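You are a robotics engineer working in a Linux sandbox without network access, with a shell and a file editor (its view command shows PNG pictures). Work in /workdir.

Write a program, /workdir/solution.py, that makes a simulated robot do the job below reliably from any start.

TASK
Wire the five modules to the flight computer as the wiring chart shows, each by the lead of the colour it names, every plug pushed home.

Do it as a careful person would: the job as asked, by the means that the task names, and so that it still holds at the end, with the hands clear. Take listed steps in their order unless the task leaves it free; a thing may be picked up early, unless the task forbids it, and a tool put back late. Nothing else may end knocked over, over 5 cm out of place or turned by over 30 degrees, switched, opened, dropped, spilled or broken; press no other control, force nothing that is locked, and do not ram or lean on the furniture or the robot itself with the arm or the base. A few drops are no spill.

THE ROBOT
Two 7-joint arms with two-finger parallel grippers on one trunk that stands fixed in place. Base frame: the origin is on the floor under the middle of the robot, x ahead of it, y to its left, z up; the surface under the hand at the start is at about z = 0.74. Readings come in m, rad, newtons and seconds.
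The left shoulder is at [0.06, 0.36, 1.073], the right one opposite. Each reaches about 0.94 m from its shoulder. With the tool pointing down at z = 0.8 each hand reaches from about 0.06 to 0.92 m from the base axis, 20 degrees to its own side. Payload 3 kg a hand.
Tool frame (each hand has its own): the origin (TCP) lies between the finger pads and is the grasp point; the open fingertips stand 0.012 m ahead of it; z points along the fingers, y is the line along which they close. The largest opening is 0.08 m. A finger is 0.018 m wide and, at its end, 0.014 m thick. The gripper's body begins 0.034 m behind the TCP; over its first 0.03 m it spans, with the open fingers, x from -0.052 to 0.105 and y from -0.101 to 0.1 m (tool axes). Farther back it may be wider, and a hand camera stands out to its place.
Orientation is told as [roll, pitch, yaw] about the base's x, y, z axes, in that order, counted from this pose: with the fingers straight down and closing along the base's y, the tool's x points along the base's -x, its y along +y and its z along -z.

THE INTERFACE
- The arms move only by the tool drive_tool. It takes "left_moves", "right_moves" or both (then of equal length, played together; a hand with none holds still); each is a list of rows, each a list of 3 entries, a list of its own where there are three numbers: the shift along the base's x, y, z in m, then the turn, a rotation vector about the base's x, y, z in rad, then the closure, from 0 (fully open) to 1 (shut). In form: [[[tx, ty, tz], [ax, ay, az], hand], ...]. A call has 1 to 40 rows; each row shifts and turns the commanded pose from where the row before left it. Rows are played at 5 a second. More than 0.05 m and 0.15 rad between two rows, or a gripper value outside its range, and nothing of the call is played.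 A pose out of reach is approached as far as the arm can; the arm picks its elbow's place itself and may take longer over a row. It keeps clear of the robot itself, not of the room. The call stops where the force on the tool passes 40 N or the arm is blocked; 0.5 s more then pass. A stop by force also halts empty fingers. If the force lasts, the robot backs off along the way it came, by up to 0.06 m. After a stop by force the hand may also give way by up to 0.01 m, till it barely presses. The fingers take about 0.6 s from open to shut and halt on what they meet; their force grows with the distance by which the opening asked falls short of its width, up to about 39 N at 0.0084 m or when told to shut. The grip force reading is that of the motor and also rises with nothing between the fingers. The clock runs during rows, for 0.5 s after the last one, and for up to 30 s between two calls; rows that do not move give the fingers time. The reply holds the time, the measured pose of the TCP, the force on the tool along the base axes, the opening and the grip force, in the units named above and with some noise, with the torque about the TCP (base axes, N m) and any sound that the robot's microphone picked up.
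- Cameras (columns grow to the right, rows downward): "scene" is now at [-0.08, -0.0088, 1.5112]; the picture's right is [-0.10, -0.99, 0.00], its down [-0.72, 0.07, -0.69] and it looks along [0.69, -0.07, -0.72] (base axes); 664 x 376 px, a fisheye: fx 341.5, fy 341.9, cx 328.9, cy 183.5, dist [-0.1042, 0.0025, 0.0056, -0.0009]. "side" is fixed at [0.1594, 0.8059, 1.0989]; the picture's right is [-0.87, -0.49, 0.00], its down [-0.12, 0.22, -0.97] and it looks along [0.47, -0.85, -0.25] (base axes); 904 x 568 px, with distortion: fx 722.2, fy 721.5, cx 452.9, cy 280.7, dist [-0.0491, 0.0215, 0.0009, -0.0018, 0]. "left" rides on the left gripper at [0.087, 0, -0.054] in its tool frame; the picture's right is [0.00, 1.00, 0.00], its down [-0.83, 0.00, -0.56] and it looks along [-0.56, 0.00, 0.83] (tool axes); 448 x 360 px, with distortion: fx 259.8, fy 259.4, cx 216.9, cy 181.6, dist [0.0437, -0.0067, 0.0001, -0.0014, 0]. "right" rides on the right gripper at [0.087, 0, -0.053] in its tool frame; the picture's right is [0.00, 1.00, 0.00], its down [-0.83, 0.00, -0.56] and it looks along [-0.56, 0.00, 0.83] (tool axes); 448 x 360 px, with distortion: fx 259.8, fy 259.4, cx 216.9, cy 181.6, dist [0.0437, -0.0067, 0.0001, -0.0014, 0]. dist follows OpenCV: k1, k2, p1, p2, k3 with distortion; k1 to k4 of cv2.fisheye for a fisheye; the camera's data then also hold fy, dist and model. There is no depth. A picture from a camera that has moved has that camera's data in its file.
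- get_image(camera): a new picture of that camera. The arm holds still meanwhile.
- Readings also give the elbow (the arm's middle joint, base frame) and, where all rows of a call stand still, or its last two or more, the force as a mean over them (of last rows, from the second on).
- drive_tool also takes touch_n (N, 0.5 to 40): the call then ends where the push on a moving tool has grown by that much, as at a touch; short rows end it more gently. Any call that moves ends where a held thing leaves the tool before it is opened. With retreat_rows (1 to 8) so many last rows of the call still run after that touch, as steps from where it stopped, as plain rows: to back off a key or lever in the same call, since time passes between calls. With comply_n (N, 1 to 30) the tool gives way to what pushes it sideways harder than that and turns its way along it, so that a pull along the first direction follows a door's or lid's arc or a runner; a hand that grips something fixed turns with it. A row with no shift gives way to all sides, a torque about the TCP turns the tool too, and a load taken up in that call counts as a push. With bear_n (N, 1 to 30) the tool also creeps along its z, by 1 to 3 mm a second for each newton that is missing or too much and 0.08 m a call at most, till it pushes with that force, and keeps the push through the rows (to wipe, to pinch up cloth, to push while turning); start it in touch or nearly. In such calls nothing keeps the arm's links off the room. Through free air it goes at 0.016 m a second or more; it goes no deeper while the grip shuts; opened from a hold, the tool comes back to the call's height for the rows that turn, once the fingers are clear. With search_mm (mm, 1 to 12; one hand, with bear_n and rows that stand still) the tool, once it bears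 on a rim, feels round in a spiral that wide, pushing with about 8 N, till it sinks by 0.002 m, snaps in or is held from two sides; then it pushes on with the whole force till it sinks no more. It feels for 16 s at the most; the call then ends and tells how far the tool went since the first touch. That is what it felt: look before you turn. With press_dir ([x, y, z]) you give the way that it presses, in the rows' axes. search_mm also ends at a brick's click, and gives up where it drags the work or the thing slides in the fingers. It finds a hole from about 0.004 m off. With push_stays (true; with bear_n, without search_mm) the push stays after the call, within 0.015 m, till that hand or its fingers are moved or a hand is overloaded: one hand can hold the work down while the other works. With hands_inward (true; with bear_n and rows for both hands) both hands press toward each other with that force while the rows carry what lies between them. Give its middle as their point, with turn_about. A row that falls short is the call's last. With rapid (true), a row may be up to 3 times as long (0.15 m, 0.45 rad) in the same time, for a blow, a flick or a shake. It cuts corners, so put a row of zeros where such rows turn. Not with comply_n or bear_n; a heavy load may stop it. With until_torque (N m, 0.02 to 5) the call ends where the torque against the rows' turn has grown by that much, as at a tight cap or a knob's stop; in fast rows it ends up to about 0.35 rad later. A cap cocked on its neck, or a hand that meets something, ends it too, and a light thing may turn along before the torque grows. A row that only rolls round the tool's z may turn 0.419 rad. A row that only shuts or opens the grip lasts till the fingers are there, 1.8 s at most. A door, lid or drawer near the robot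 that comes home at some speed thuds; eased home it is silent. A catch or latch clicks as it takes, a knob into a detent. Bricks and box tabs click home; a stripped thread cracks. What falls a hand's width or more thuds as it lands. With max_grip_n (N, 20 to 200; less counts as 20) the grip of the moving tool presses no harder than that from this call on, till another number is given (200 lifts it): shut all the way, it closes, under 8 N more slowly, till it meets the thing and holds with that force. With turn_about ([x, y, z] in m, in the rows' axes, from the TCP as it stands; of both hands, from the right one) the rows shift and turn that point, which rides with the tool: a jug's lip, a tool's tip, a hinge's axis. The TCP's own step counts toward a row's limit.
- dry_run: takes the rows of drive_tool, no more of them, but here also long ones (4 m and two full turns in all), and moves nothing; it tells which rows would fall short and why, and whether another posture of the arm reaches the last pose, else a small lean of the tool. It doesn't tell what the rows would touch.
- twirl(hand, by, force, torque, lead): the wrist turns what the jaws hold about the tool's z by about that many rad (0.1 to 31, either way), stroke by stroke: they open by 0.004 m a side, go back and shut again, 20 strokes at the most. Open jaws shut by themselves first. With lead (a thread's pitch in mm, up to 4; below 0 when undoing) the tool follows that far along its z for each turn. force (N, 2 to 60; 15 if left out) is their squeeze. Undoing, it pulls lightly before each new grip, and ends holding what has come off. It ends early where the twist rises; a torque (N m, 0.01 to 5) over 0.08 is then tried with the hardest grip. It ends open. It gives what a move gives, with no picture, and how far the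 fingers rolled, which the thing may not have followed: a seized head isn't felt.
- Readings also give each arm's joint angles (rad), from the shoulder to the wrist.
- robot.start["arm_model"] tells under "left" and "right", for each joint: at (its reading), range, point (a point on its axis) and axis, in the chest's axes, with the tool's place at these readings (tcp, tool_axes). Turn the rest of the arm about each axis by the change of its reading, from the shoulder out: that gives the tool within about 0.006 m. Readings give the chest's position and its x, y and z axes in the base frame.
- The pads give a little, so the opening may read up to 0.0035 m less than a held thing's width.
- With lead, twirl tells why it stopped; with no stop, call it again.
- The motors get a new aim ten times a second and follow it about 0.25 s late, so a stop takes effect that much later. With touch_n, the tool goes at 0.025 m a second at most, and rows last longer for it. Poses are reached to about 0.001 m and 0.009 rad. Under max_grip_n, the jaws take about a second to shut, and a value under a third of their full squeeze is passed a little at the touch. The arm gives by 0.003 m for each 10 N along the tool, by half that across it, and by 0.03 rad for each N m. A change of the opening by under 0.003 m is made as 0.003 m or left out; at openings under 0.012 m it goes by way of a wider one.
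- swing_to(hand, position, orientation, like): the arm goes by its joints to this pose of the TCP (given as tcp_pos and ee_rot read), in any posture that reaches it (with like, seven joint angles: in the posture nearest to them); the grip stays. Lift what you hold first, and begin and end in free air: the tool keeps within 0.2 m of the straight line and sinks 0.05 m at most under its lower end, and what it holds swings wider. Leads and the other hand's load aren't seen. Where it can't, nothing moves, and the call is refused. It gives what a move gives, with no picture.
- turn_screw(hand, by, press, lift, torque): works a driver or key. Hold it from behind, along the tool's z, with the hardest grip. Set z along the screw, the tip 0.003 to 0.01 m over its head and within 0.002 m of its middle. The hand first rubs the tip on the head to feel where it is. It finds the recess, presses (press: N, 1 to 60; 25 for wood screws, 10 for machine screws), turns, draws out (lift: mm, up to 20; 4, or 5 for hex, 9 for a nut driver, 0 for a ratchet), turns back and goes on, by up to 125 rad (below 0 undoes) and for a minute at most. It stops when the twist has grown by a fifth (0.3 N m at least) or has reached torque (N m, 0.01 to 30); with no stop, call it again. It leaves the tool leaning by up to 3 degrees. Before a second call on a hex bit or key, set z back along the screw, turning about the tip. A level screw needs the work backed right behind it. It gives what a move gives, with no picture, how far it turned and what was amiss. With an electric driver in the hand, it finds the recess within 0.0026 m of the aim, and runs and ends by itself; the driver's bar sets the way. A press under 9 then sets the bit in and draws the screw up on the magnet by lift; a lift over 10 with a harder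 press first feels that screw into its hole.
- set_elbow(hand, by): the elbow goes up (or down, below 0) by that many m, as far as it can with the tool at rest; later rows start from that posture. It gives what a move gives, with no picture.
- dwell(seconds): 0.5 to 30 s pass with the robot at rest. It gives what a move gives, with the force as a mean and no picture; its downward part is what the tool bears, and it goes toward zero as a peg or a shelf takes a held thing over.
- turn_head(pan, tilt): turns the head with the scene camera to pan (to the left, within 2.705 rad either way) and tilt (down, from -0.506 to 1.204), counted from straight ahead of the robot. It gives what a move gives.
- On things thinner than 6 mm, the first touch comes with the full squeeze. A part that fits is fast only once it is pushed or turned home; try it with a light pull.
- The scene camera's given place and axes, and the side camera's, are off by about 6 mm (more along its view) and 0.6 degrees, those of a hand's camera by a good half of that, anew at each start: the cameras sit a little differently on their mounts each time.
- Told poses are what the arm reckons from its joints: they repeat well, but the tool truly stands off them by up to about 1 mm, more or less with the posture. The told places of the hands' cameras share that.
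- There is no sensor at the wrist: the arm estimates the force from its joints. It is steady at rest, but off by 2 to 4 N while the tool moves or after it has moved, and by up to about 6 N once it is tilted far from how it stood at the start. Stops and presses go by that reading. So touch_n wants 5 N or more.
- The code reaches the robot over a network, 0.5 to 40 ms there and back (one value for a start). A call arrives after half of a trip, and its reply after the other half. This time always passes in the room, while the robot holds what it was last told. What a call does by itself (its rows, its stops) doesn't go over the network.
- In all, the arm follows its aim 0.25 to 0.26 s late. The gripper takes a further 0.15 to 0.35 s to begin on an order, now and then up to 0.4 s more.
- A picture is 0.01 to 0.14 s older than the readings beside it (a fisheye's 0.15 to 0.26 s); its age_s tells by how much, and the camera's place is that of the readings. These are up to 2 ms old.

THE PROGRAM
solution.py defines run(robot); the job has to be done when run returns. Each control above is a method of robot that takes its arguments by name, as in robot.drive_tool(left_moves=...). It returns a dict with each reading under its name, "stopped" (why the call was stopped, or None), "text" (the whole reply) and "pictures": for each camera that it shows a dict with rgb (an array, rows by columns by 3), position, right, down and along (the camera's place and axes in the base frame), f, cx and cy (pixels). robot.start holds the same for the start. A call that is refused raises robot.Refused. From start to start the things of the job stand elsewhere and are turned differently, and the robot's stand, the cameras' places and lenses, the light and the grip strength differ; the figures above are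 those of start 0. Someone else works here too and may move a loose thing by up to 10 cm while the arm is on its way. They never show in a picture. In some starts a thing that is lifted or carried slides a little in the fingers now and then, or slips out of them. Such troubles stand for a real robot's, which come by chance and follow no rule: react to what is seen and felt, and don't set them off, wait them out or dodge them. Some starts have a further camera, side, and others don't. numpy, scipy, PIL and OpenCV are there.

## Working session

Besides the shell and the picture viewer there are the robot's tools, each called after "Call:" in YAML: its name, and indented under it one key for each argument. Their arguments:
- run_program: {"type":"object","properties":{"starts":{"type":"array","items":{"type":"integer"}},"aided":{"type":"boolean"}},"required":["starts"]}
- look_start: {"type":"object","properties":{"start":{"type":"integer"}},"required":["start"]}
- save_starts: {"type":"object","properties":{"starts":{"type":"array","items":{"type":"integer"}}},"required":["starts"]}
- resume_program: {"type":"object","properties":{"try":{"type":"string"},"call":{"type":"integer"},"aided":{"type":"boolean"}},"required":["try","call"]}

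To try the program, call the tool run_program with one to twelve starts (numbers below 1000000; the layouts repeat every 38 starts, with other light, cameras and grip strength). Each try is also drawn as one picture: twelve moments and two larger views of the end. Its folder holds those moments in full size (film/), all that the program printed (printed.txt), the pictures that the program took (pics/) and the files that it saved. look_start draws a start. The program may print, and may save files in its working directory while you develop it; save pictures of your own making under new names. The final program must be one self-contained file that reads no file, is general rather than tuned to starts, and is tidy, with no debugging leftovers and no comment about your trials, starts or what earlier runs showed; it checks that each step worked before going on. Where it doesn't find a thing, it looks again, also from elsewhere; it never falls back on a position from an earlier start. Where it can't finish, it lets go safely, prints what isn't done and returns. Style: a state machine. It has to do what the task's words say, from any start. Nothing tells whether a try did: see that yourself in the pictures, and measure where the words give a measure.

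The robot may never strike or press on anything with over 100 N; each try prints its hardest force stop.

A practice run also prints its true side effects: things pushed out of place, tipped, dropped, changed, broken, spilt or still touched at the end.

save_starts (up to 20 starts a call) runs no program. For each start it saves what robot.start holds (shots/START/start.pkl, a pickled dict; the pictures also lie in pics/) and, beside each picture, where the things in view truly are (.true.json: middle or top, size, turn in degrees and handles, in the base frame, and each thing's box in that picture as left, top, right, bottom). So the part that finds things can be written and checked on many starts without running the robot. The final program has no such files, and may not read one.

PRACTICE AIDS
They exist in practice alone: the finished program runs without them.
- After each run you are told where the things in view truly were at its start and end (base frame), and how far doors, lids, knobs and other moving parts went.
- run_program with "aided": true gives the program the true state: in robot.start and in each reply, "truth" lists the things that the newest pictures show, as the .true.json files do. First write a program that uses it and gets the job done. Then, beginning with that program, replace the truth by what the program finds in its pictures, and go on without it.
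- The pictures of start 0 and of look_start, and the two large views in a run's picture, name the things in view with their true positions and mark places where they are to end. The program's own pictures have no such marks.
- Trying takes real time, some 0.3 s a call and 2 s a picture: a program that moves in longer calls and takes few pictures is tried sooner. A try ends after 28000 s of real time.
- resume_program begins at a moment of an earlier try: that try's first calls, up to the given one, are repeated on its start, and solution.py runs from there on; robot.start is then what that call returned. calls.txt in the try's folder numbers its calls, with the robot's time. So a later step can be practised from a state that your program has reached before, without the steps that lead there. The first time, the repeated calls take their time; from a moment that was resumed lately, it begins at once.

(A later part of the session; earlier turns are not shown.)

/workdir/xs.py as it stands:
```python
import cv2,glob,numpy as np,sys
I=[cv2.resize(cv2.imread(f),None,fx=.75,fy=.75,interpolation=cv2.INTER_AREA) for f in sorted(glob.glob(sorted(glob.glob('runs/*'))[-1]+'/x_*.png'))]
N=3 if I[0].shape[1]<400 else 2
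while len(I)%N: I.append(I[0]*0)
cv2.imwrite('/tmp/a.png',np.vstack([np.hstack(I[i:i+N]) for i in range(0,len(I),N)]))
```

Call:
resume_program:
  try: "026_start12"
  call: 496
  aided: true

```text
start 12: the program ran to its end; ended at 986 s after 37 calls; force stops 0; side effects: none; picture: runs/030_start12/film.png
truly, at the start (base frame, m): white lead middle [0.607, 0.022, 0.743]; white plug middle [0.654, 0.259, 0.746], turned -11.0 degrees; white plug middle [0.561, -0.214, 0.746], turned 169.0 degrees; green lead middle [0.467, 0.058, 0.743]; green plug middle [0.482, 0.297, 0.746], turned -4.0 degrees; green plug middle [0.451, -0.183, 0.746], turned 176.0 degrees; yellow lead middle [0.531, -0.068, 0.743]; yellow plug middle [0.504, 0.171, 0.746], turned 7.0 degrees; yellow plug middle [0.558, -0.306, 0.746], turned -173.0 degrees; blue lead middle [0.644, -0.174, 0.743]; blue plug middle [0.64, 0.069, 0.747], turned 1.0 degrees; blue plug middle [0.647, -0.416, 0.747], turned -179.0 degrees; red lead middle [0.469, -0.193, 0.743]; red plug middle [0.498, 0.046, 0.746], turned -7.0 degrees; red plug middle [0.439, -0.432, 0.746], turned 173.0 degrees; wiring chart middle [0.851, -0.018, 0.885], turned -89.0 degrees
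truly, at the end (base frame, m): white lead middle [0.626, 0.108, 0.756]; white plug middle [0.67, 0.285, 0.774], turned -90.0 degrees; white plug middle [0.67, 0.029, 0.775], turned -90.0 degrees; green lead middle [0.516, 0.082, 0.751]; green plug middle [0.481, 0.306, 0.746], turned -10.0 degrees; green plug middle [0.67, -0.059, 0.774], turned -90.0 degrees; yellow lead middle [0.564, -0.068, 0.755]; yellow plug middle [0.67, 0.073, 0.774], turned -90.0 degrees; yellow plug middle [0.67, -0.205, 0.775], turned -90.0 degrees; blue lead middle [0.53, -0.17, 0.752]; blue plug middle [0.672, -0.015, 0.774], turned -90.0 degrees; blue plug middle [0.434, -0.355, 0.748], turned -64.0 degrees; red lead middle [0.569, -0.032, 0.758]; red plug middle [0.671, -0.102, 0.774], turned -92.0 degrees; red plug middle [0.469, -0.168, 0.746], turned 170.0 degrees
Not done: the red lead is not plugged into its module; the blue lead is not plugged into its module; the green lead is not plugged into its module
t 986 {'look_over': 2}

c0 blue M D141 y-364 r(-88 1 -117) | g op-1.5 lean-1.05 z0.075 ~
c22 blue M D249 y-341 r(6 0 -157)
Not done: the red lead is not plugged into its module; the blue lead is not plugged into its module; the green lead is not plugged into its module
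```

```bash
cd /workdir; python3 xs.py
```

```text
(no output)
```

View /tmp/a.png

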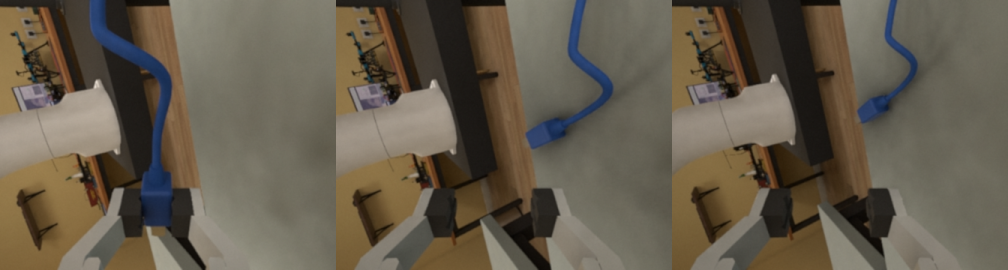

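```bash
cd /workdir && wc -l src/*.py && cat build.sh exp.py
```

```text
  237 src/a_base.py
  191 src/b_survey.py
  307 src/c_plugs.py
   83 src/d_grip.py
  534 src/e_job.py
 1352 total
#!/bin/bash
cd /workdir; if [ "$1" = final ]; then cat src/*.py > solution.py; else cat src/*.py dev_tail.py > solution.py; fi; python3 -m py_compile solution.py && wc -l solution.py
"""exp.py RUN N 'python code defining experiment(j)': builds a solution.py that continues a try from call N."""
import sys,pickle,subprocess,numpy as np
run,n,code=sys.argv[1],int(sys.argv[2]),sys.argv[3]
subprocess.run('./build.sh >/dev/null',shell=True)
info,log=pickle.load(open(f'runs/{run}/data2.pkl','rb'))
T=[t for x in [x for x in log if x['n']>n and x['tag']=='look_over'][:3] for t in x['truth']]
so=[]
for c,p in info['sockets']:
    pl=np.mean(list(p.values()),0)
    so.append((c,{k:v.tolist() for k,v in p.items()},any(t['name']==c+' plug' and np.linalg.norm(np.array(t['centre'])-pl+(.014,0,0))<.006 for t in T)))
s=open('solution.py').read()
s+=f'''
def _setup(j):
    j.units=[Unit(vec(*f),w,d) for f,w,d in {[(u[0].tolist(),u[1],u[2]) for u in info['units']]}]
    for h in j.hands: h.mount=vec(*{ {k:v.tolist() for k,v in info['mount'].items()} }[h.side]); h.first_joints=[0.11,-0.34,0.129,2.386,0.049,1.094,0.209] if h.side=='left' else [0.176,-0.311,0.141,2.442,0.051,1.009,0.284]
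    for c,p,f in {so}:
        j.sockets.append(Socket('',c,{{k:vec(*v) for k,v in p.items()}},f)); k=j.sockets[-1]; k.name='the computer' if abs(k.place[1]-j.units[0].face[1])<.12 else 'its module'
    experiment(j); return j.look_over
Job.survey=_setup
{code}
_run=run
def run(robot):
    _run(robot); builtins.print(open('log.txt').read()[-1500:])
'''
open('solution.py','w').write(s)
```

```bash
cd /workdir && cat src/e_job.py
```

```text
# ---------------------------------------------------------------- the job

CALIBRATION_VIEWS = (
    ((-0.09, 0, 0.09), (0, -0.35, 0.6)), ((-0.09, 0, 0.09), (0.4, -0.35, 0)),
    ((-0.09, 0, 0.09), (0, -0.35, -0.6)), ((-0.09, 0, 0.09), (-0.4, -0.35, 0)),
    ((-0.075, -0.04, 0.056), (0, -0.35, 0)), ((-0.075, 0.04, 0.056), (0, -0.35, 0)),
    ((-0.05, 0, 0.126), (0, -0.1, 0)),
)
MOST_ERRANDS = 70
MOST_CHECKS = 20
MOST_TROUBLES = 60
PUSH = 27
ROLLS = ((0, 0.03), (0.7, 0.003), (-0.7, 0.003))
LOOP_DEPTH = 0.2  # how far a lead hangs out from the units once both its plugs are in


@dataclass(eq=False)
class Socket:
    """A socket, with its place as each hand that has seen it reckons it, and how its plug fares."""
    name: str
    colour: str
    places: dict
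    filled: bool = False
    tries: int = 0
    plug_place: np.ndarray = field(default_factory=lambda: np.zeros(3))
    misses: int = 0  # tries since the plug last moved
    failed_grips: list = field(default_factory=list)
    doubts: int = 0  # signs that the plug does not lie flat
    rolls: int = 0  # times that the plug was found on its side
    pushes: int = 0  # times that the seated plug was pushed again

    @property
    def place(self):
        return np.mean(list(self.places.values()), 0)


class Job:
    """The state machine: each state is a method that returns the next one."""

    def __init__(self, robot):
        self.robot = robot
        self.hands = [Hand(robot, "left"), Hand(robot, "right")]
        self.hand = self.hands[0]
        self.units, self.sockets, self.loose, self.decoys = [], [], [], []
        self.table = self.plug = self.socket = self.grip = self.clutter = None
        self.way_out = None  # the state that gets rid of a held plug
        self.parking = False
        self.errands = self.surveys = self.checks = self.troubles = 0

    def run(self):
        state = self.survey
        while state and self.troubles < MOST_TROUBLES + 3:
            try:
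                state = state()
            except (Trouble, self.robot.Refused) as trouble:
                print(f"{state.__name__}: {trouble}")
                self.troubles += 1
                state = self.recover
        undone = [f"the {socket.colour} lead is not plugged into {socket.name}"
                  for socket in self.sockets if not socket.filled]
        if not self.sockets:
            undone = ["the sockets or the chart could not be made out, so nothing is wired"]
        print("Not done: " + "; ".join(undone) if undone else "All five modules are wired.")

    # -------- helpers

    @property
    def face(self):
        return self.units[0].face[0]

    def away(self, plug):
        """How far a plug lies before the units."""
        return self.face - plug.centre[0]

    def partner(self, socket):
        """The socket for the other end of the lead."""
        return next(other for other in self.sockets if other.colour == socket.colour and other is not socket)

    def hinders(self, points, socket):
        """Whether plugs at these points would get under the lead that goes into a socket."""
        away, y = self.face - points[..., 0], points[..., 1]
        low, high = sorted((socket.place[1], self.partner(socket).place[1]))
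        in_loop = self.partner(socket).filled & (away < LOOP_DEPTH) & (low - 0.03 < y) & (y < high + 0.03)
        return in_loop | (away < 0.115) & (abs(y - socket.place[1]) < 0.06)

    def rest_pose(self, hand):
        if not self.units:
            return vec(0.38, 0.45 * hand.sign, 1.0), vec(0, 0, 0)
        return vec(self.face - 0.15, 0.42 * hand.sign, TABLE + 0.265), vec(0, 0.25, 0)

    def rest(self, hand):
        position, angles = self.rest_pose(hand)
        if np.linalg.norm(hand.position - position) > 0.01:
            hand.travel(position, angles, slack=0.06)
        hand.unwind()

    def use(self, hand):
        """Makes a hand the working one; the other keeps out of its way."""
        self.hand = hand
        self.rest(self.hands[hand is self.hands[0]])

    def hands_for(self, socket):
        """The hands that can push a plug into a socket."""
        hands = [hand for hand in self.hands if hand.side in socket.places]
        return ([hand for hand in hands if hand.reaches(socket.place + vec(-0.012, 0, HIGH_GRIP))]
                or [max(hands, key=lambda hand: hand.sign * socket.place[1])])

    # -------- states: finding the sockets and reading the chart

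    def survey(self):
        self.surveys += 1
        self.use(self.hands[0])
        x, y = ((0.5, 0), (0.44, 0.1), (0.54, -0.1))[self.surveys % 3 - 1]
        middle = find_port_row(self.hand.look_from(vec(x, y, 0.9), (0, -0.45, 0)))
        ports, readings, sightings = [{} for _ in range(PORT_COUNT)], [], []
        for hand in self.hands:
            self.use(hand)
            chart = hand.look_from(middle + vec(-0.1, -0.03, 0.255), (0, -0.68, 0))
            pictures = [hand.look_from(middle + shift, angles) for shift, angles in CALIBRATION_VIEWS]
            middle, yaw = calibrate(hand, pictures, middle)
            for port, place in zip(ports, port_places(middle, yaw)):
                port[hand.side] = place
            readings.append((chart, [read_label(pictures[-1], port[hand.side]) for port in ports]))
            for aside in (0.22, 0.35, 0.48):
                spot = middle + vec(0, aside * hand.sign, 0)
                picture = hand.look_from(spot + vec(-0.085, 0, 0.07), (0, -0.35, 0))
                sightings += [(score, place, hand) for score, place in find_sockets(picture, spot, 0.09, 0.002)]
        modules, module_labels = self.visit_modules(sightings)
        wiring = read_chart(readings, middle, module_labels)
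        self.units = [Unit(middle, 0.226, 0.076)]
        for colour, (module, port) in wiring.items():
            self.sockets += [Socket("the computer", colour, ports[port]),
                             Socket("its module", colour, modules[module])]
            self.units.append(Unit(self.sockets[-1].place, 0.058, 0.066))
        self.sockets.sort(key=lambda socket: socket.place[1])
        return self.look_over

    def visit_modules(self, sightings):
        """Looks closely at the five clearest sockets beside the computer; gives places and labels."""
        chosen = []
        for _, place, hand in sorted(sightings, key=lambda sighting: -sighting[0]):
            if all(abs(place[1] - other[1]) > 0.058 for other, _ in chosen):
                chosen.append((place, hand))
        if len(chosen) < MODULE_COUNT:
            raise Trouble("not all modules are in view")
        places, labels = [], []
        for place, hand in sorted(chosen[:MODULE_COUNT], key=lambda item: item[0][1]):
            self.use(hand)
            found = find_sockets(hand.look_from(place + vec(-0.065, 0, 0.056), (0, -0.35, 0)),
                                 place, 0.004, 0.003)
            if not found:
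                raise Trouble("a module's socket is not clear to see")
            places.append({hand.side: found[0][1]})
            labels.append(read_label(hand.look_from(place + vec(-0.05, 0, 0.126), (0, -0.1, 0)), place))
        return places, labels

    # -------- states: choosing a plug

    def look_over(self):
        """Maps the table and chooses the plug to deal with next."""
        popped = any("pop" in sound for hand in self.hands for sound in hand.heard)
        if popped or self.errands >= MOST_ERRANDS or all(socket.filled for socket in self.sockets):
            return self.check_all
        self.errands += 1
        self.rest(self.hand)
        self.use(self.hand)
        pictures = [hand.look() for hand in self.hands]
        position, angles = self.rest_pose(self.hand)
        pictures.append(self.hand.look_from(position * (1, 0, 1), angles))
        self.table = TableMap([Sight(picture, self.units) for picture in pictures], self.units)
        errands = [errand for colour in LEADS for errand in self.errands_for(colour)]
        if not errands:
            return self.check_all
        self.loose = [plug for plug, _ in errands if plug.score > 0.5]
        (self.plug, self.socket), self.parking = self.choose(errands)
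        self.socket.tries += 1
        return self.inspect

    def errands_for(self, colour):
        """Pairs the loose plugs of a lead with its empty sockets, left with left."""
        sockets = [socket for socket in self.sockets if socket.colour == colour]
        empty = [socket for socket in sockets if not socket.filled]
        known = [socket.place for socket in sockets if socket.filled]
        known += [decoy.centre for decoy in self.decoys if decoy.colour == colour]
        plugs = [plug for plug in self.table.plugs(colour) if plug.score > 0.2 and all(
            np.linalg.norm(plug.centre[:2] - place[:2]) > 0.035 for place in known)][:len(empty)]
        plugs = [plug for plug in plugs if plug.score > 0.5] or plugs[:1]
        if len(plugs) == 1 and len(empty) == 2:
            return [(plugs[0], empty[int(plugs[0].heading > 0)])]
        return list(zip(sorted(plugs, key=lambda plug: plug.centre[1]), empty))

    def choose(self, errands):
        """The next errand (plug, socket), and whether the plug is only to be laid aside.

        Plugs that the units hem in are drawn out first. Then the computer is wired, nearest plug
        first, and then the modules, from the middle outward. No lead is laid over a loose plug:
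        taking that one would pull the lead out again.
        """
        def rank(errand):
            return errand[1].tries // 8 + (errand[0].score <= 0.5)

        def order(errand):
            plug, socket = errand
            aside = abs(socket.place[1] - self.units[0].face[1])
            return (self.parking or socket is not self.socket,
                    1 + aside if aside > self.units[0].width / 2 else self.away(plug))

        def blockers(errand):
            return [other for other in errands
                    if other is not errand and self.hinders(other[0].centre, errand[1])]

        lowest = min(map(rank, errands))
        errands = sorted((errand for errand in errands if rank(errand) == lowest),
                         key=lambda errand: self.away(errand[0]))
        for errand in reversed(errands):
            if not any(any(possible_grips(errand[0], self.units, hand)) for hand in self.hands):
                in_the_way = [(plug, socket) for plug, socket in errands
                              if self.away(errand[0]) < self.away(plug) < 0.1
                              and abs(plug.centre[1] - errand[0].centre[1]) < 0.045]
                return (in_the_way[-1], True) if in_the_way else (errand, bool(blockers(errand)))
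        errand = min(errands, key=order)
        errand = min(blockers(errand), key=order, default=errand)
        return errand, bool(blockers(errand))

    def inspect(self):
        """Looks at the plug from three sides and decides how to take it."""
        plug, socket = self.plug, self.socket
        self.use(max(self.hands, key=lambda hand: (
            hand.reaches(plug.centre + vec(0, 0, HIGH_GRIP)),
            hand.reaches(plug.centre + vec(0, 0, HIGH_GRIP), plug.angles) and hand in self.hands_for(socket),
            hand.sign * (plug.centre[1] + socket.place[1]))))
        hand, over = self.hand, np.r_[plug.centre[:2], CRUISE_HEIGHT]
        yaws = hand.sign * np.linspace(-2, min(2, 1.85 + hand.sign * hand.bearing(over)), 3)
        sights = [Sight(hand.look_from(over, (0, 0, yaw)), self.units)
                  for yaw in sorted(yaws, reverse=bool(plug.heading < 0))]
        others = [other for other in self.loose if other is not plug
                  and np.linalg.norm(other.centre - plug.centre) < 0.06]
        self.plug = plug = fit_plug(sights, plug, socket.doubts)
        if plug.score < 0.4:
            self.decoys.append(plug)
            raise Trouble(f"the {plug.colour} plug is not where it seemed to be")
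        others = [fit_plug(sights, other) for other in others]
        others += [Plug(other.colour, other.place - vec(BODY_LENGTH / 2, 0, 0), np.zeros(3))
                   for other in self.sockets if other.filled and self.away(plug) < 0.09]
        self.clutter = np.vstack([find_clutter(sights, plug)] + [other.top() for other in others])
        socket.misses += 1
        if np.linalg.norm(plug.centre - socket.plug_place) > 0.005:
            socket.plug_place, socket.misses, socket.failed_grips = plug.centre, 0, []
        return self.decide

    def decide(self):
        """Takes the plug if the fingers fit round it; what has left it unmoved is not repeated."""
        plug, socket, misses = self.plug, self.socket, self.socket.misses
        if not any(possible_grips(plug, self.units, self.hand)):
            return self.drag if misses % 2 else self.rake
        if plug.on_side and not self.parking:
            socket.rolls += 1
        self.grip = plan_grip(plug, self.units, self.hand, self.clutter, socket.failed_grips)
        if self.grip is None or self.grip.snag > (50 if misses % 2 else 8) or misses % 4 == 3:
            return self.drag
        socket.failed_grips.append(self.grip.along)
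        return self.pick_up

    # -------- states: making a plug free to take

    def rake(self):
        """Draws a plug away from the units with the closed fingertips behind it."""
        hand, plug = self.hand, self.plug
        edge = max(plug.point(along, across)[0] for along in (-0.014, 0.004)
                   for across in (-plug.section[0] / 2, plug.section[0] / 2))
        position, angles = vec(edge + 0.008, plug.point(-0.008)[1], TABLE + 0.0205), vec(0, -0.3, 0)
        if not keeps_clear(self.units, position, angles, 0.0, 0.001):
            return self.drag
        hand.travel(position + vec(0, 0, 0.03), angles, 0.0)
        if not hand.move(position, step=0.005, touch_n=6):
            raise Trouble("the fingers do not get in behind the plug")
        hand.shift(min(self.away(plug) - 0.072, -0.025), 0, 0, step=0.005, touch_n=10)
        hand.shift(0.005, 0, 0.04)
        return self.look_over

    def drag(self):
        """Presses lightly on a plug's top and slides it off the units or out of the clutter."""
        hand, plug = self.hand, self.plug
        way = vec(-1, 0, 0)
        if self.away(plug) > 0.07:
            way = turn((0, 0, plug.heading + (0, np.pi, 1, -1)[self.socket.tries % 4]))[:, 0]
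            way[0] = min(way[0], 0) if self.away(plug) < 0.15 else max(way[0], 0)
        spot = plug.point(-0.003) - 0.005 * way + vec(0, 0, plug.section[1] / 2 + FINGER_REACH)
        spot[0] = min(spot[0], self.face - 0.012)
        pitch = 0 if keeps_clear(self.units, spot, (0, 0, 0), 0.0) else -0.3
        hand.travel(spot + vec(0, 0, 0.02), (0, pitch, 0), 0.0)
        if hand.shift(0, 0, -0.026, step=0.002, touch_n=5):
            raise Trouble("the fingers miss the plug")
        pressed = hand.position - vec(0, 0, 0.002)
        hand.follow([(pressed, None), (pressed + 0.045 * way, None)], step=0.004, touch_n=25)
        hand.shift(0, 0, 0.04)
        return self.look_over

    def tipping_starts(self):
        """The free poses beside a plug on its side from which to push it over, and the push's way."""
        plug, starts = self.plug, []
        angles = vec(0, 0, plug.heading % np.pi - np.pi / 2)
        for way in (turn(angles)[:, 0], -turn(angles)[:, 0]):
            start = plug.centre - way * (plug.section[0] / 2 + FINGER_WIDTH / 2 + 0.002)
            start[2] = TABLE + FINGER_REACH + plug.section[1] - 0.004
            if all(self.hand.reaches(place, angles) and keeps_clear(self.units, place, angles, 0.0)
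                   and snag(self.clutter, place, angles, 0.0) < 8 for place in (start, start + 0.025 * way)):
                starts.append((start, angles, way))
        return starts

    def tip_over(self):
        """Rolls a plug that lies on its side flat, by a push along a rising arc."""
        hand, starts = self.hand, self.tipping_starts()
        start, angles, way = starts[self.socket.tries % len(starts)]
        hand.travel(start + vec(0, 0, 0.03), angles, 0.0)
        if not hand.move(start, step=0.005, touch_n=6):
            raise Trouble("the fingers do not get in beside the plug")
        width, lever = self.plug.section[0], start[2] - FINGER_REACH - TABLE
        arc = np.linspace(0, 1.3, 13) - np.arctan2(width, lever)
        path = np.hypot(width, lever) * (np.outer(np.sin(arc), way)
                                         + np.outer(np.cos(np.minimum(arc, 0)), (0, 0, 1.4)))
        hand.follow([(start + 0.002 * way + point, None) for point in path - path[0]])
        hand.shift(0, 0, 0.04)
        self.socket.doubts = 0
        return self.look_over

    # -------- states: moving a plug

    def take(self, grip):
        """Brings the fingers down round the plug and shuts them."""
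        hand = self.hand
        hand.travel(grip.position + turn(grip.angles) @ vec(0, 0, 0.03), grip.angles, grip.opening)
        if not hand.move(grip.position, step=0.005, touch_n=8):
            raise Trouble("the fingers meet something beside the plug")
        hand.move(grip.position, grip.angles)
        hand.grip(0.0)
        if hand.opening < 0.003:
            raise Trouble("the fingers shut on nothing")

    def pick_up(self):
        """Takes the plug and slides it out from under any cable that crosses it."""
        hand, plug, grip = self.hand, self.plug, self.grip
        self.take(grip)
        self.way_out = self.put_down
        along, aside, up = ((self.clutter - plug.centre) @ turn((0, *plug.angles[1:]))).T
        over = along[(abs(aside) < 0.004) & (up > 0.003) & (along < 0.028)]
        if len(over) > 4:
            way = (plug.point(0.04) - plug.centre) * (1 if over.mean() < grip.along else -1)
            hand.shift(way[0] if self.away(plug) > 0.15 else min(way[0], 0), way[1], 0.002,
                       step=0.005, touch_n=10)
        excess = hand.opening - plug.kind.width
        self.socket.doubts += int(grip.square and excess < -0.0014)
        sound = grip.square and grip.snag < 4 and -0.0014 <= excess < 0.001
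        if sound and not self.parking and hand in self.hands_for(self.socket):
            return self.bring_near
        return self.put_down

    def carry(self, position, angles):
        """Takes the held plug gently over the other leads to a place above the table."""
        hand = self.hand
        first, last = np.r_[hand.position[:2], CARRY_HEIGHT], np.r_[position[:2], CARRY_HEIGHT]
        poses = [(first, None), ((first + last) / 2, angles), (last, None)]
        if not hand.follow(poses, step=0.005, touch_n=10) or hand.opening < 0.003:
            raise Trouble("the plug was held back or slipped out")

    def bring_near(self):
        """Carries the plug to a place before its socket and checks its colour."""
        hand = self.hand
        self.carry(self.socket.places[hand.side] - vec(0.085, 0, 0), (0, 0, 0))
        axes = turn(hand.angles)
        seen = colour_at(Sight(hand.look(), []), hand.position + axes @ self.grip.offset, axes)
        if (seen or "white") != self.plug.colour:
            raise Trouble(f"the plug in the fingers is not {self.plug.colour}")
        return self.push_home

    def push_home(self):
        """Sets the nose into the socket, feeling for it if need be, and pushes till it snaps."""
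        hand, nose = self.hand, self.plug.kind.nose[0]
        home = self.socket.places[hand.side] + vec(-BODY_LENGTH / 2, 0, 0.001) - self.grip.offset
        before = home - vec(nose + 0.006, 0, 0)
        poses = [(before + vec(0, 0, 0.02), (0, 0, 0)), (before, None)]
        if not hand.follow(poses, step=0.005, touch_n=10):
            raise Trouble("something is in the way before the socket")
        hand.move(before, (0, 0, 0))
        sounds = len(hand.heard)

        def snapped():
            return any("snap" in sound for sound in hand.heard[sounds:])

        def entered():
            return hand.position[0] - home[0] + nose

        hand.move(home + vec(0.01, 0, 0), step=0.002, touch_n=10)
        for _ in range(2):
            if not snapped() and -0.002 < entered() < 0.003:
                hand.follow([], settle=5, bear_n=14, search_mm=4, press_dir=[1, 0, 0])
            if entered() > 0.002 and hand.opening > 0.003:
                hand.shift(0.012, 0, 0, step=0.002, touch_n=PUSH)
            if snapped():
                self.socket.filled, self.socket.pushes = True, 0
                self.let_go()
                return self.look_over
        self.socket.doubts += int(entered() < 0.002)
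        hand.move(before - vec(0.02, 0, 0), step=0.005, touch_n=30)
        raise Trouble(f"the {self.plug.colour} plug did not go home")

    def let_go(self):
        hand = self.hand
        self.way_out = None
        hand.grip(min(hand.opening + 0.007, FULL_OPENING))
        hand.move(hand.position + turn(hand.angles) @ vec(0, 0, 0.035), step=0.01)

    def anchor(self):
        """Where the held plug's lead comes from, and how far it reaches when laid out without slack."""
        partner = self.partner(self.socket)
        if partner.filled:
            return partner.place - vec(0.06, 0, 0), LEAD_LENGTH - 0.12
        ends = [plug.centre for plug in self.loose if plug.colour == self.plug.colour
                and np.linalg.norm(plug.centre - self.plug.centre) > 0.02]
        return (ends + [self.plug.point(0.04 - LEAD_LENGTH)])[0], LEAD_LENGTH - 0.04

    def free_spot(self):
        """A free place of the table, with the lead drawn out, where the plug can be taken squarely."""
        hand, socket, (anchor, reach) = self.hand, self.socket, self.anchor()
        points = self.table.points[::4, ::4].reshape(-1, 3)
        away, ys = self.face - points[:, 0], [unit.face[1] for unit in self.units]
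        beyond = np.linalg.norm(points[:, :2] - anchor[:2], axis=1) - reach
        cost = abs(away - 0.14) + 0.3 * abs(points[:, 1] - socket.place[1]) + 1.5 * abs(beyond)
        cost -= 6 * np.minimum(self.table.room(socket.colour)[::4, ::4].ravel(), 0.028)
        cost += (away < 0.125) | (away > 0.275) | (points[:, 1] < min(ys) - 0.1) | (points[:, 1] > max(ys) + 0.1)
        cost += (points[:, 1] - anchor[1]) * (socket.place[1] - self.partner(socket).place[1]) < 0
        cost += self.partner(socket).filled & (beyond > 0.025)
        for other in self.sockets:
            if not other.filled and other is not socket and self.parking:
                cost += 0.5 * self.hinders(points + vec(0.015, 0, 0), other)
        for plug in self.loose:
            if np.linalg.norm(plug.centre - self.plug.centre) > 0.012:
                cost += 0.3 * (np.linalg.norm(points - plug.centre, axis=1) < 0.055)
        takers = self.hands_for(socket)
        return next(point for point in points[np.argsort(cost)] if hand.reaches(point + vec(0.025, 0, 0))
                    and any(taker.reaches(point + vec(0.025, 0, 0)) for taker in takers))

    def put_down(self):
        """Takes the held plug to a free place, its lead trailing: a lead that is pushed rears up."""
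        self.way_out = self.set_down
        spot, grip = self.free_spot(), self.grip
        x, y, _ = spot - self.anchor()[0]
        swing = wrap(np.clip(np.arctan2(y, x), -1.6, 1.6) - self.plug.heading)
        for share in np.linspace(1, 0, 8):
            angles = vec(0, grip.tilt, grip.angles[2] + share * swing)
            if self.hand.reaches(spot - turn(angles) @ grip.offset, angles):
                break
        self.carry(spot - turn(angles) @ grip.offset, angles)
        return self.roll_off if self.plug.on_side else self.set_down

    def roll_off(self):
        """Leans the hand over with a plug that it holds on edge, and lets it roll flat."""
        hand, self.way_out = self.hand, None
        lean, lift = ROLLS[self.socket.rolls % len(ROLLS)]
        angles = vec(lean, 0, hand.angles[2])
        position = hand.position + (turn(hand.angles) - turn(angles)) @ self.grip.offset
        position[2] = TABLE + lift - (hand_outline(0.03) @ turn(angles).T)[:, 2].min()
        hand.follow([(np.r_[position[:2], hand.position[2]], angles), (position, None)], step=0.005, touch_n=10)
        hand.grip(0.045)
        hand.shift(0, 0, 0.04)
        return self.look_over

    def set_down(self):
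        """Lowers the held plug to the table and lets go."""
        hand, self.way_out = self.hand, None
        height = TABLE + self.plug.section[1] / 2 - (turn(hand.angles) @ self.grip.offset)[2]
        for _ in range(2):
            if hand.move(np.r_[hand.position[:2], height], step=0.005, touch_n=7):
                break
        self.let_go()
        return self.look_over

    # -------- states: troubles, checks and the end

    def recover(self):
        """After any trouble: lays down what is held, lifts the hand and looks again."""
        if self.way_out and self.hand.opening > 0.003:
            return self.way_out
        self.let_go()
        if self.troubles >= MOST_TROUBLES or (not self.sockets and self.surveys > 5):
            return self.finish
        return self.look_over if self.sockets else self.survey

    def check_all(self):
        """Looks at every socket; a plug that stands off is pushed again, a missing one sought."""
        self.checks += 1
        self.decoys = []
        for hand in self.hands:
            hand.heard = []
        for socket in self.sockets:
            self.use(max(self.hands_for(socket), key=lambda hand: hand.sign * socket.place[1]))
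            hand, place = self.hand, socket.places[self.hand.side]
            side = hand.sign * (1 if self.checks % 2 else -1)
            picture = hand.look_from(vec(place[0] - 0.03, place[1] + 0.05 * side, CRUISE_HEIGHT + 0.01),
                                     (0, 0, side * np.pi / 2))
            plug, gap = fit_seated_plug(Sight(picture, []), socket.colour, place)
            least_score, widest_gap = (0.3, 0.0022) if socket.pushes else (0.45, 0.0015)
            socket.filled = plug.score > least_score and gap < widest_gap
            if plug.score > 0.3 and gap < plug.kind.nose[0] and not socket.filled and self.checks < MOST_CHECKS:
                self.plug, self.socket = plug, socket
                return self.push_again
        spent = self.checks >= MOST_CHECKS or self.errands >= MOST_ERRANDS
        return self.finish if spent or all(socket.filled for socket in self.sockets) else self.look_over

    def push_again(self):
        """Takes a plug that sits in its socket but is not home and pushes it; failing that, draws it out."""
        hand, plug, offset = self.hand, self.plug, vec(0.0015, 0, -HIGH_GRIP)
        self.grip = Grip(plug.centre - turn(plug.angles) @ offset, plug.angles, plug.kind.width + 0.01, offset)
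        self.take(self.grip)
        self.socket.pushes += 1
        in_line = np.r_[plug.centre[0], self.socket.places[hand.side][1:]] - offset
        hand.move(in_line, (0, 0, 0), step=0.002, touch_n=15)
        if self.socket.pushes > 2:
            self.socket.pushes, self.parking = 0, False
            hand.shift(-0.03, 0, 0, step=0.005, touch_n=30)
            return self.put_down
        hand.shift(0.015, 0, 0, step=0.002, touch_n=PUSH)
        self.let_go()
        return self.check_all

    def finish(self):
        for hand in self.hands:
            self.rest(hand)


def run(robot):
    Job(robot).run()
```

```bash
cd /workdir && cat src/a_base.py src/d_grip.py
```

```text
"""Wires five modules to the flight computer as the wiring chart shows.

The robot finds the sockets, reads the chart and the labels, and then works through a state
machine: look, choose a plug, free it if need be, pick it up, push it home, check.
All lengths are in metres, in the base frame; orientations are (roll, pitch, yaw).
"""
import functools
import itertools
from dataclasses import dataclass, field

import cv2
import numpy as np
from scipy.optimize import least_squares
from scipy.spatial.transform import Rotation

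# ---------------------------------------------------------------- the work and the hand

TABLE = 0.74
SOCKET_HEIGHT = TABLE + 0.0335
UNIT_TOP = TABLE + 0.052
PORT_PITCH = 0.044
PORT_COUNT = 5
SOCKET_SHAPES = ((0.013, 0.0055), (0.015, 0.0058), (0.0125, 0.009), (0.006, 0.006))
MODULE_COUNT = 5
BODY_LENGTH = 0.028
LEAD_LENGTH = 0.49  # between the middles of its plugs

FULL_OPENING = 0.08
FINGER_REACH = 0.0123
FINGER_WIDTH = 0.018
FINGER_THICKNESS = 0.014
HIGH_GRIP = 0.0115
DEEP_GRIP = 0.0085
CARRY_HEIGHT = TABLE + 0.075
CRUISE_HEIGHT = TABLE + 0.125


@dataclass(frozen=True)
class Kind:
    """A lead: hue (degrees) and depth of its colour, its plugs' body and nose."""
    hue: float
    chroma: float
    width: float
    height: float
    nose: tuple


LEADS = {
    "white": Kind(0, 0.0, 0.021, 0.013, (0.009, 0.014, 0.005)),
    "green": Kind(169, 0.45, 0.017, 0.012, (0.009, 0.012, 0.0045)),
    "yellow": Kind(83, 0.95, 0.017, 0.012, (0.009, 0.012, 0.0045)),
    "blue": Kind(-112, 0.6, 0.016, 0.015, (0.012, 0.0117, 0.008)),
    "red": Kind(33, 0.75, 0.013, 0.013, (0.010, 0.0055, 0.0055)),
}


class Trouble(Exception):
    """A step did not work."""


def vec(*numbers):
    return np.array(numbers, float)


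def wrap(angle):
    return (angle + np.pi) % (2 * np.pi) - np.pi


def turn(angles):
    """Rotation matrix of (roll, pitch, yaw)."""
    return Rotation.from_euler("xyz", angles).as_matrix()


def grid(corner, across, down, columns, rows):
    """Points of a plane, as an array of rows by columns by 3."""
    return (np.asarray(corner) + np.arange(columns)[None, :, None] * np.asarray(across)
            + np.arange(rows)[:, None, None] * np.asarray(down))


def tint(logs, kind):
    """How much of a lead's colour there is in log-RGB values; about 1 on the lead itself."""
    red_green = logs @ np.float32([1, -1, 0]) / 2 ** 0.5
    yellow_blue = logs @ np.float32([1, 1, -2]) / 6 ** 0.5
    cos, sin = np.cos(np.radians(kind.hue)), np.sin(np.radians(kind.hue))
    along, aside = red_green * cos + yellow_blue * sin, yellow_blue * cos - red_green * sin
    return np.clip((along - 1.2 * abs(aside)) / kind.chroma, 0, 1).astype(np.float32)


# ---------------------------------------------------------------- cameras and arms

class Picture:
    """A hand camera's picture; `mount` corrects its told place (shift and turn, camera axes)."""

    def __init__(self, data, mount):
        self.rgb = data["rgb"]
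        self.logs = np.log(self.rgb.astype(np.float32) + 12)
        self.told_place = np.array(data["position"], float)
        left, _, right = np.linalg.svd([data["right"], data["down"], data["along"]])
        self.told_axes = left @ right
        self.focus = vec(data["f"], data["fy"])
        self.middle = vec(data["cx"], data["cy"])
        self.distortion = np.array(data["dist"], float)
        self.correct(mount)
        height, width = self.rgb.shape[:2]
        self.clear = np.ones((height, width), np.float32)
        self.clear[int(0.7 * height):, :int(self.middle[0] - 0.2 * width)] = 0
        self.clear[int(0.7 * height):, int(self.middle[0] + 0.2 * width):] = 0

    def correct(self, mount):
        self.place = self.told_place + mount[:3] @ self.told_axes
        self.axes = Rotation.from_rotvec(mount[3:]).as_matrix().T @ self.told_axes

    def project(self, points):
        local = (points - self.place) @ self.axes.T
        depth = np.maximum(local[..., 2], 1e-3)
        x, y = local[..., 0] / depth, local[..., 1] / depth
        k1, k2, p1, p2, k3 = self.distortion
        r2 = np.minimum(x * x + y * y, 3.0)
        gain = 1 + r2 * (k1 + r2 * (k2 + r2 * k3))
        u = x * gain + 2 * p1 * x * y + p2 * (r2 + 2 * x * x)
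        v = y * gain + p1 * (r2 + 2 * y * y) + 2 * p2 * x * y
        return np.stack([u, v], -1) * self.focus + self.middle

    def sample(self, points, layer):
        """A layer made from the picture, as it falls on a grid of points."""
        pixels = self.project(points).astype(np.float32)
        return cv2.remap(layer, pixels[..., 0], pixels[..., 1], cv2.INTER_LINEAR)

    def log_grey(self, points):
        pixels = self.project(points).astype(np.float32)
        grey = self.rgb.astype(np.float32).mean(2)
        grey = cv2.remap(grey, pixels[..., 0], pixels[..., 1], cv2.INTER_CUBIC,
                         borderMode=cv2.BORDER_REPLICATE)
        return np.log(np.maximum(grey, 0) + 12)

    def shows(self, points, margin=8):
        """Whether points lie in the picture, clear of its rim and of the open fingers."""
        pixels = self.project(points)
        u, v = pixels[..., 0], pixels[..., 1]
        height, width = self.rgb.shape[:2]
        lowest = np.where(abs(u - self.middle[0]) < 0.2 * width - margin, height, 0.7 * height)
        return (u > margin) & (u < width - margin) & (v > margin) & (v < lowest - margin)


class Hand:
    """One arm. Moves start from the measured pose, so errors do not add up."""

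    def __init__(self, robot, side):
        self.robot, self.side = robot, side
        self.sign = 1 if side == "left" else -1
        self.mount = np.zeros(6)
        self.closure = 0.0
        self.heard = []
        self.read(robot.start)
        self.first_joints = self.joints

    def read(self, reply):
        self.position = np.array(reply[self.side + "_tcp_pos"], float)
        self.angles = np.array(reply[self.side + "_ee_rot"], float)
        self.joints = list(reply[self.side + "_joint angles"])
        self.opening = reply[self.side + "_opening"]
        self.heard += [line for line in reply["text"].splitlines() if line.startswith("heard")]

    def rows(self, poses, step):
        """Rows that lead through poses (position, angles); None keeps the one before."""
        rows, position, angles = [], self.position, self.angles
        for goal, goal_angles in poses:
            goal = position if goal is None else np.asarray(goal, float)
            goal_angles = angles if goal_angles is None else np.asarray(goal_angles, float)
            count = int(max(1, np.ceil(np.linalg.norm(goal - position) / step),
                            np.ceil(np.linalg.norm(goal_angles - angles) / 0.13)))
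            turns = Rotation.from_euler("xyz", np.linspace(angles, goal_angles, count + 1))
            for spin in (turns[1:] * turns[:-1].inv()).as_rotvec():
                rows.append([((goal - position) / count).tolist(), spin.tolist(), self.closure])
            position, angles = goal, goal_angles
        return rows

    def play(self, rows, **options):
        """Plays rows; tells whether they ran to their end."""
        for first in range(0, len(rows), 40):
            moves = {self.side + "_moves": rows[first:first + 40]}
            reply = self.robot.drive_tool(**moves, **options)
            self.read(reply)
            if reply["stopped"]:
                return False
        return True

    def follow(self, poses, opening=None, step=0.045, settle=0, **options):
        if opening is not None:
            self.closure = 1 - opening / FULL_OPENING
        still = [[[0, 0, 0], [0, 0, 0], self.closure]] * settle
        return self.play(self.rows(poses, step) + still, **options)

    def move(self, position=None, angles=None, **options):
        return self.follow([(position, angles)], **options)

    def shift(self, x, y, z, **options):
        return self.move(self.position + vec(x, y, z), **options)

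    def grip(self, opening):
        self.closure = 1 - opening / FULL_OPENING
        self.play([[[0, 0, 0], [0, 0, 0], self.closure]] * 3)

    def travel(self, position, angles, opening=FULL_OPENING, slack=0.004):
        """Goes to a pose by way of a height that clears the units."""
        if self.position[2] < CRUISE_HEIGHT - 0.03:
            self.move(np.r_[self.position[:2], CRUISE_HEIGHT])
        over = np.r_[position[:2], max(position[2], CRUISE_HEIGHT)]
        poses = [(over, angles)] + [(position, None)] * int(position[2] < over[2])
        if not self.follow(poses, opening, settle=3):
            raise Trouble(f"the {self.side} hand was stopped on its way")
        if np.linalg.norm(self.position - position) > slack:
            raise Trouble(f"the {self.side} hand falls short of its goal")

    def unwind(self):
        """Wide turns of the hand wind the arm up; this gives it its first posture back."""
        if abs(self.joints[0] - self.first_joints[0]) > 0.4:
            self.read(self.robot.swing_to(hand=self.side, position=self.position.tolist(),
                                          orientation=self.angles.tolist(), like=self.first_joints))

    def bearing(self, position):
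        """The direction from the shoulder to a place."""
        return np.arctan2(position[1] - 0.36 * self.sign, position[0] - 0.06)

    def reaches(self, position, angles=(0, 0, 0)):
        wrist = position + turn(angles) @ vec(0, 0, 0.21)
        twist = self.sign * (angles[2] - self.bearing(position))
        return (np.linalg.norm(wrist - vec(0.06, 0.36 * self.sign, 1.073)) < 0.808
                and -3.4 < twist < 2.45 and abs(angles[2]) < 3.05)

    def look(self):
        data = self.robot.get_image(camera=self.side)["pictures"][self.side]
        return Picture(data, self.mount)

    def look_from(self, position, angles):
        self.travel(position, angles, slack=0.06)
        return self.look()


# ---------------------------------------------------------------- planning a grip

MIDDLE_GRIPS = (-0.0015, -0.005, 0.002)
END_GRIPS = (0.01, 0.016, 0.02, -0.012, -0.02)


@dataclass
class Grip:
    """A pose of the hand round a plug. Only a square grip is fit to push the plug home."""
    position: np.ndarray
    angles: np.ndarray
    opening: float
    offset: np.ndarray  # the plug's middle, in the hand's axes
    along: float = 0.0  # how far ahead of its middle the plug is held
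    tilt: float = 0.0  # the hand's pitch against the plug
    depth: float = HIGH_GRIP
    square: bool = True
    snag: float = 0.0
    cost: float = 0.0


@functools.lru_cache(maxsize=None)
def hand_outline(opening):
    """Points on the underside of the hand, from the TCP: x ahead, y to the left, z up."""
    body = itertools.product((-0.027, 0, 0.027), np.linspace(-0.101, 0.101, 41), (0.034,))
    box = itertools.product((0.04, 0.055), (-0.03, 0, 0.03), (0.042,))
    camera = itertools.product((-0.113, -0.094, -0.075), (-0.03, 0, 0.03), (0.046,))
    fingers = [(x, side * (opening / 2 + FINGER_THICKNESS + 0.28 * (z + FINGER_REACH)), z)
               for x in (-FINGER_WIDTH / 2, FINGER_WIDTH / 2) for side in (-1, 1)
               for z in np.linspace(-FINGER_REACH, 0.034, 6)]
    return np.array([*body, *box, *camera, *fingers])


def keeps_clear(units, position, angles, opening, margin=0.002):
    """Whether the hand stays off the table and the units."""
    points = position + hand_outline(opening) @ turn(angles).T
    near = [unit for unit in units if np.linalg.norm(unit.face - position) < 0.15 + unit.width / 2]
    return points[:, 2].min() > TABLE + 0.001 and all(
        np.all(points[:, 2] > unit.height(points, margin) + margin) for unit in near)


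def snag(clutter, position, angles, opening):
    """How much of the clutter the fingers would press on or pinch, roughly in mm of cable."""
    x, y, z = ((clutter - position) @ turn(angles)).T
    inside = (np.clip((FINGER_WIDTH / 2 + 0.003 - abs(x)) / 0.002, 0, 1)
              * np.clip((opening / 2 + FINGER_THICKNESS + 0.002 - abs(y)) / 0.006, 0, 1))
    return np.sum(inside * np.clip((z + FINGER_REACH + 0.0005) / 0.004, 0, 1)) / 2


def possible_grips(plug, units, hand, alongs=MIDDLE_GRIPS + END_GRIPS):
    """The grips on a plug that the hand reaches without touching the table or a unit."""
    width, height = plug.section
    pitch = plug.angles[1] if abs(plug.angles[1]) > 0.07 else 0.0
    for along, lean, tilt, depth, gap in itertools.product(
            alongs, (0, 0.09, -0.09, 0.17, -0.17), (0, 0.3, -0.3), (DEEP_GRIP, HIGH_GRIP), (0.005, 0.003)):
        if depth == DEEP_GRIP and (lean or tilt):
            continue
        centre = plug.centre.copy()
        lying = TABLE + height / 2 + abs(np.sin(lean)) * width / 2 + abs(np.sin(pitch)) * BODY_LENGTH / 2
        centre[2] = lying if centre[2] < lying + 0.0015 else centre[2]
        spot = centre + turn((0, pitch, plug.heading)) @ vec(along, 0, 0)
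        for backward in (False, True):
            angles = vec(lean, tilt + (-pitch if backward else pitch), wrap(plug.heading + np.pi * backward))
            position = spot + turn(angles) @ vec(0, 0, depth)
            if hand.reaches(position, angles) and keeps_clear(units, position, angles, width + 2 * gap):
                square = along in MIDDLE_GRIPS and not (lean or tilt or backward or plug.on_side)
                cost = (2.5 * (not square) + 12 * abs(lean) + 5 * abs(tilt) + 2 * backward + 0.5 * (gap < 0.004)
                        + 150 * abs(along - MIDDLE_GRIPS[0]) + 0.7 * (depth == HIGH_GRIP))
                yield Grip(position, angles, width + 2 * gap, (centre - position) @ turn(angles),
                           along, tilt, depth, square, cost=cost)


def plan_grip(plug, units, hand, clutter, failed):
    """The best grip on a plug among clutter, away from the places where one has failed, or None."""
    alongs = [along for along in MIDDLE_GRIPS + END_GRIPS
              if all(abs(along - other) > 0.007 for other in failed)]
    grips = list(possible_grips(plug, units, hand, alongs))
    for grip in grips:
        doubt = vec(0, 0, HIGH_GRIP - grip.depth)
        grip.snag = snag(clutter, grip.position - doubt, grip.angles, grip.opening)
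    return min(grips, key=lambda grip: grip.cost + 1.5 * grip.snag, default=None)
```

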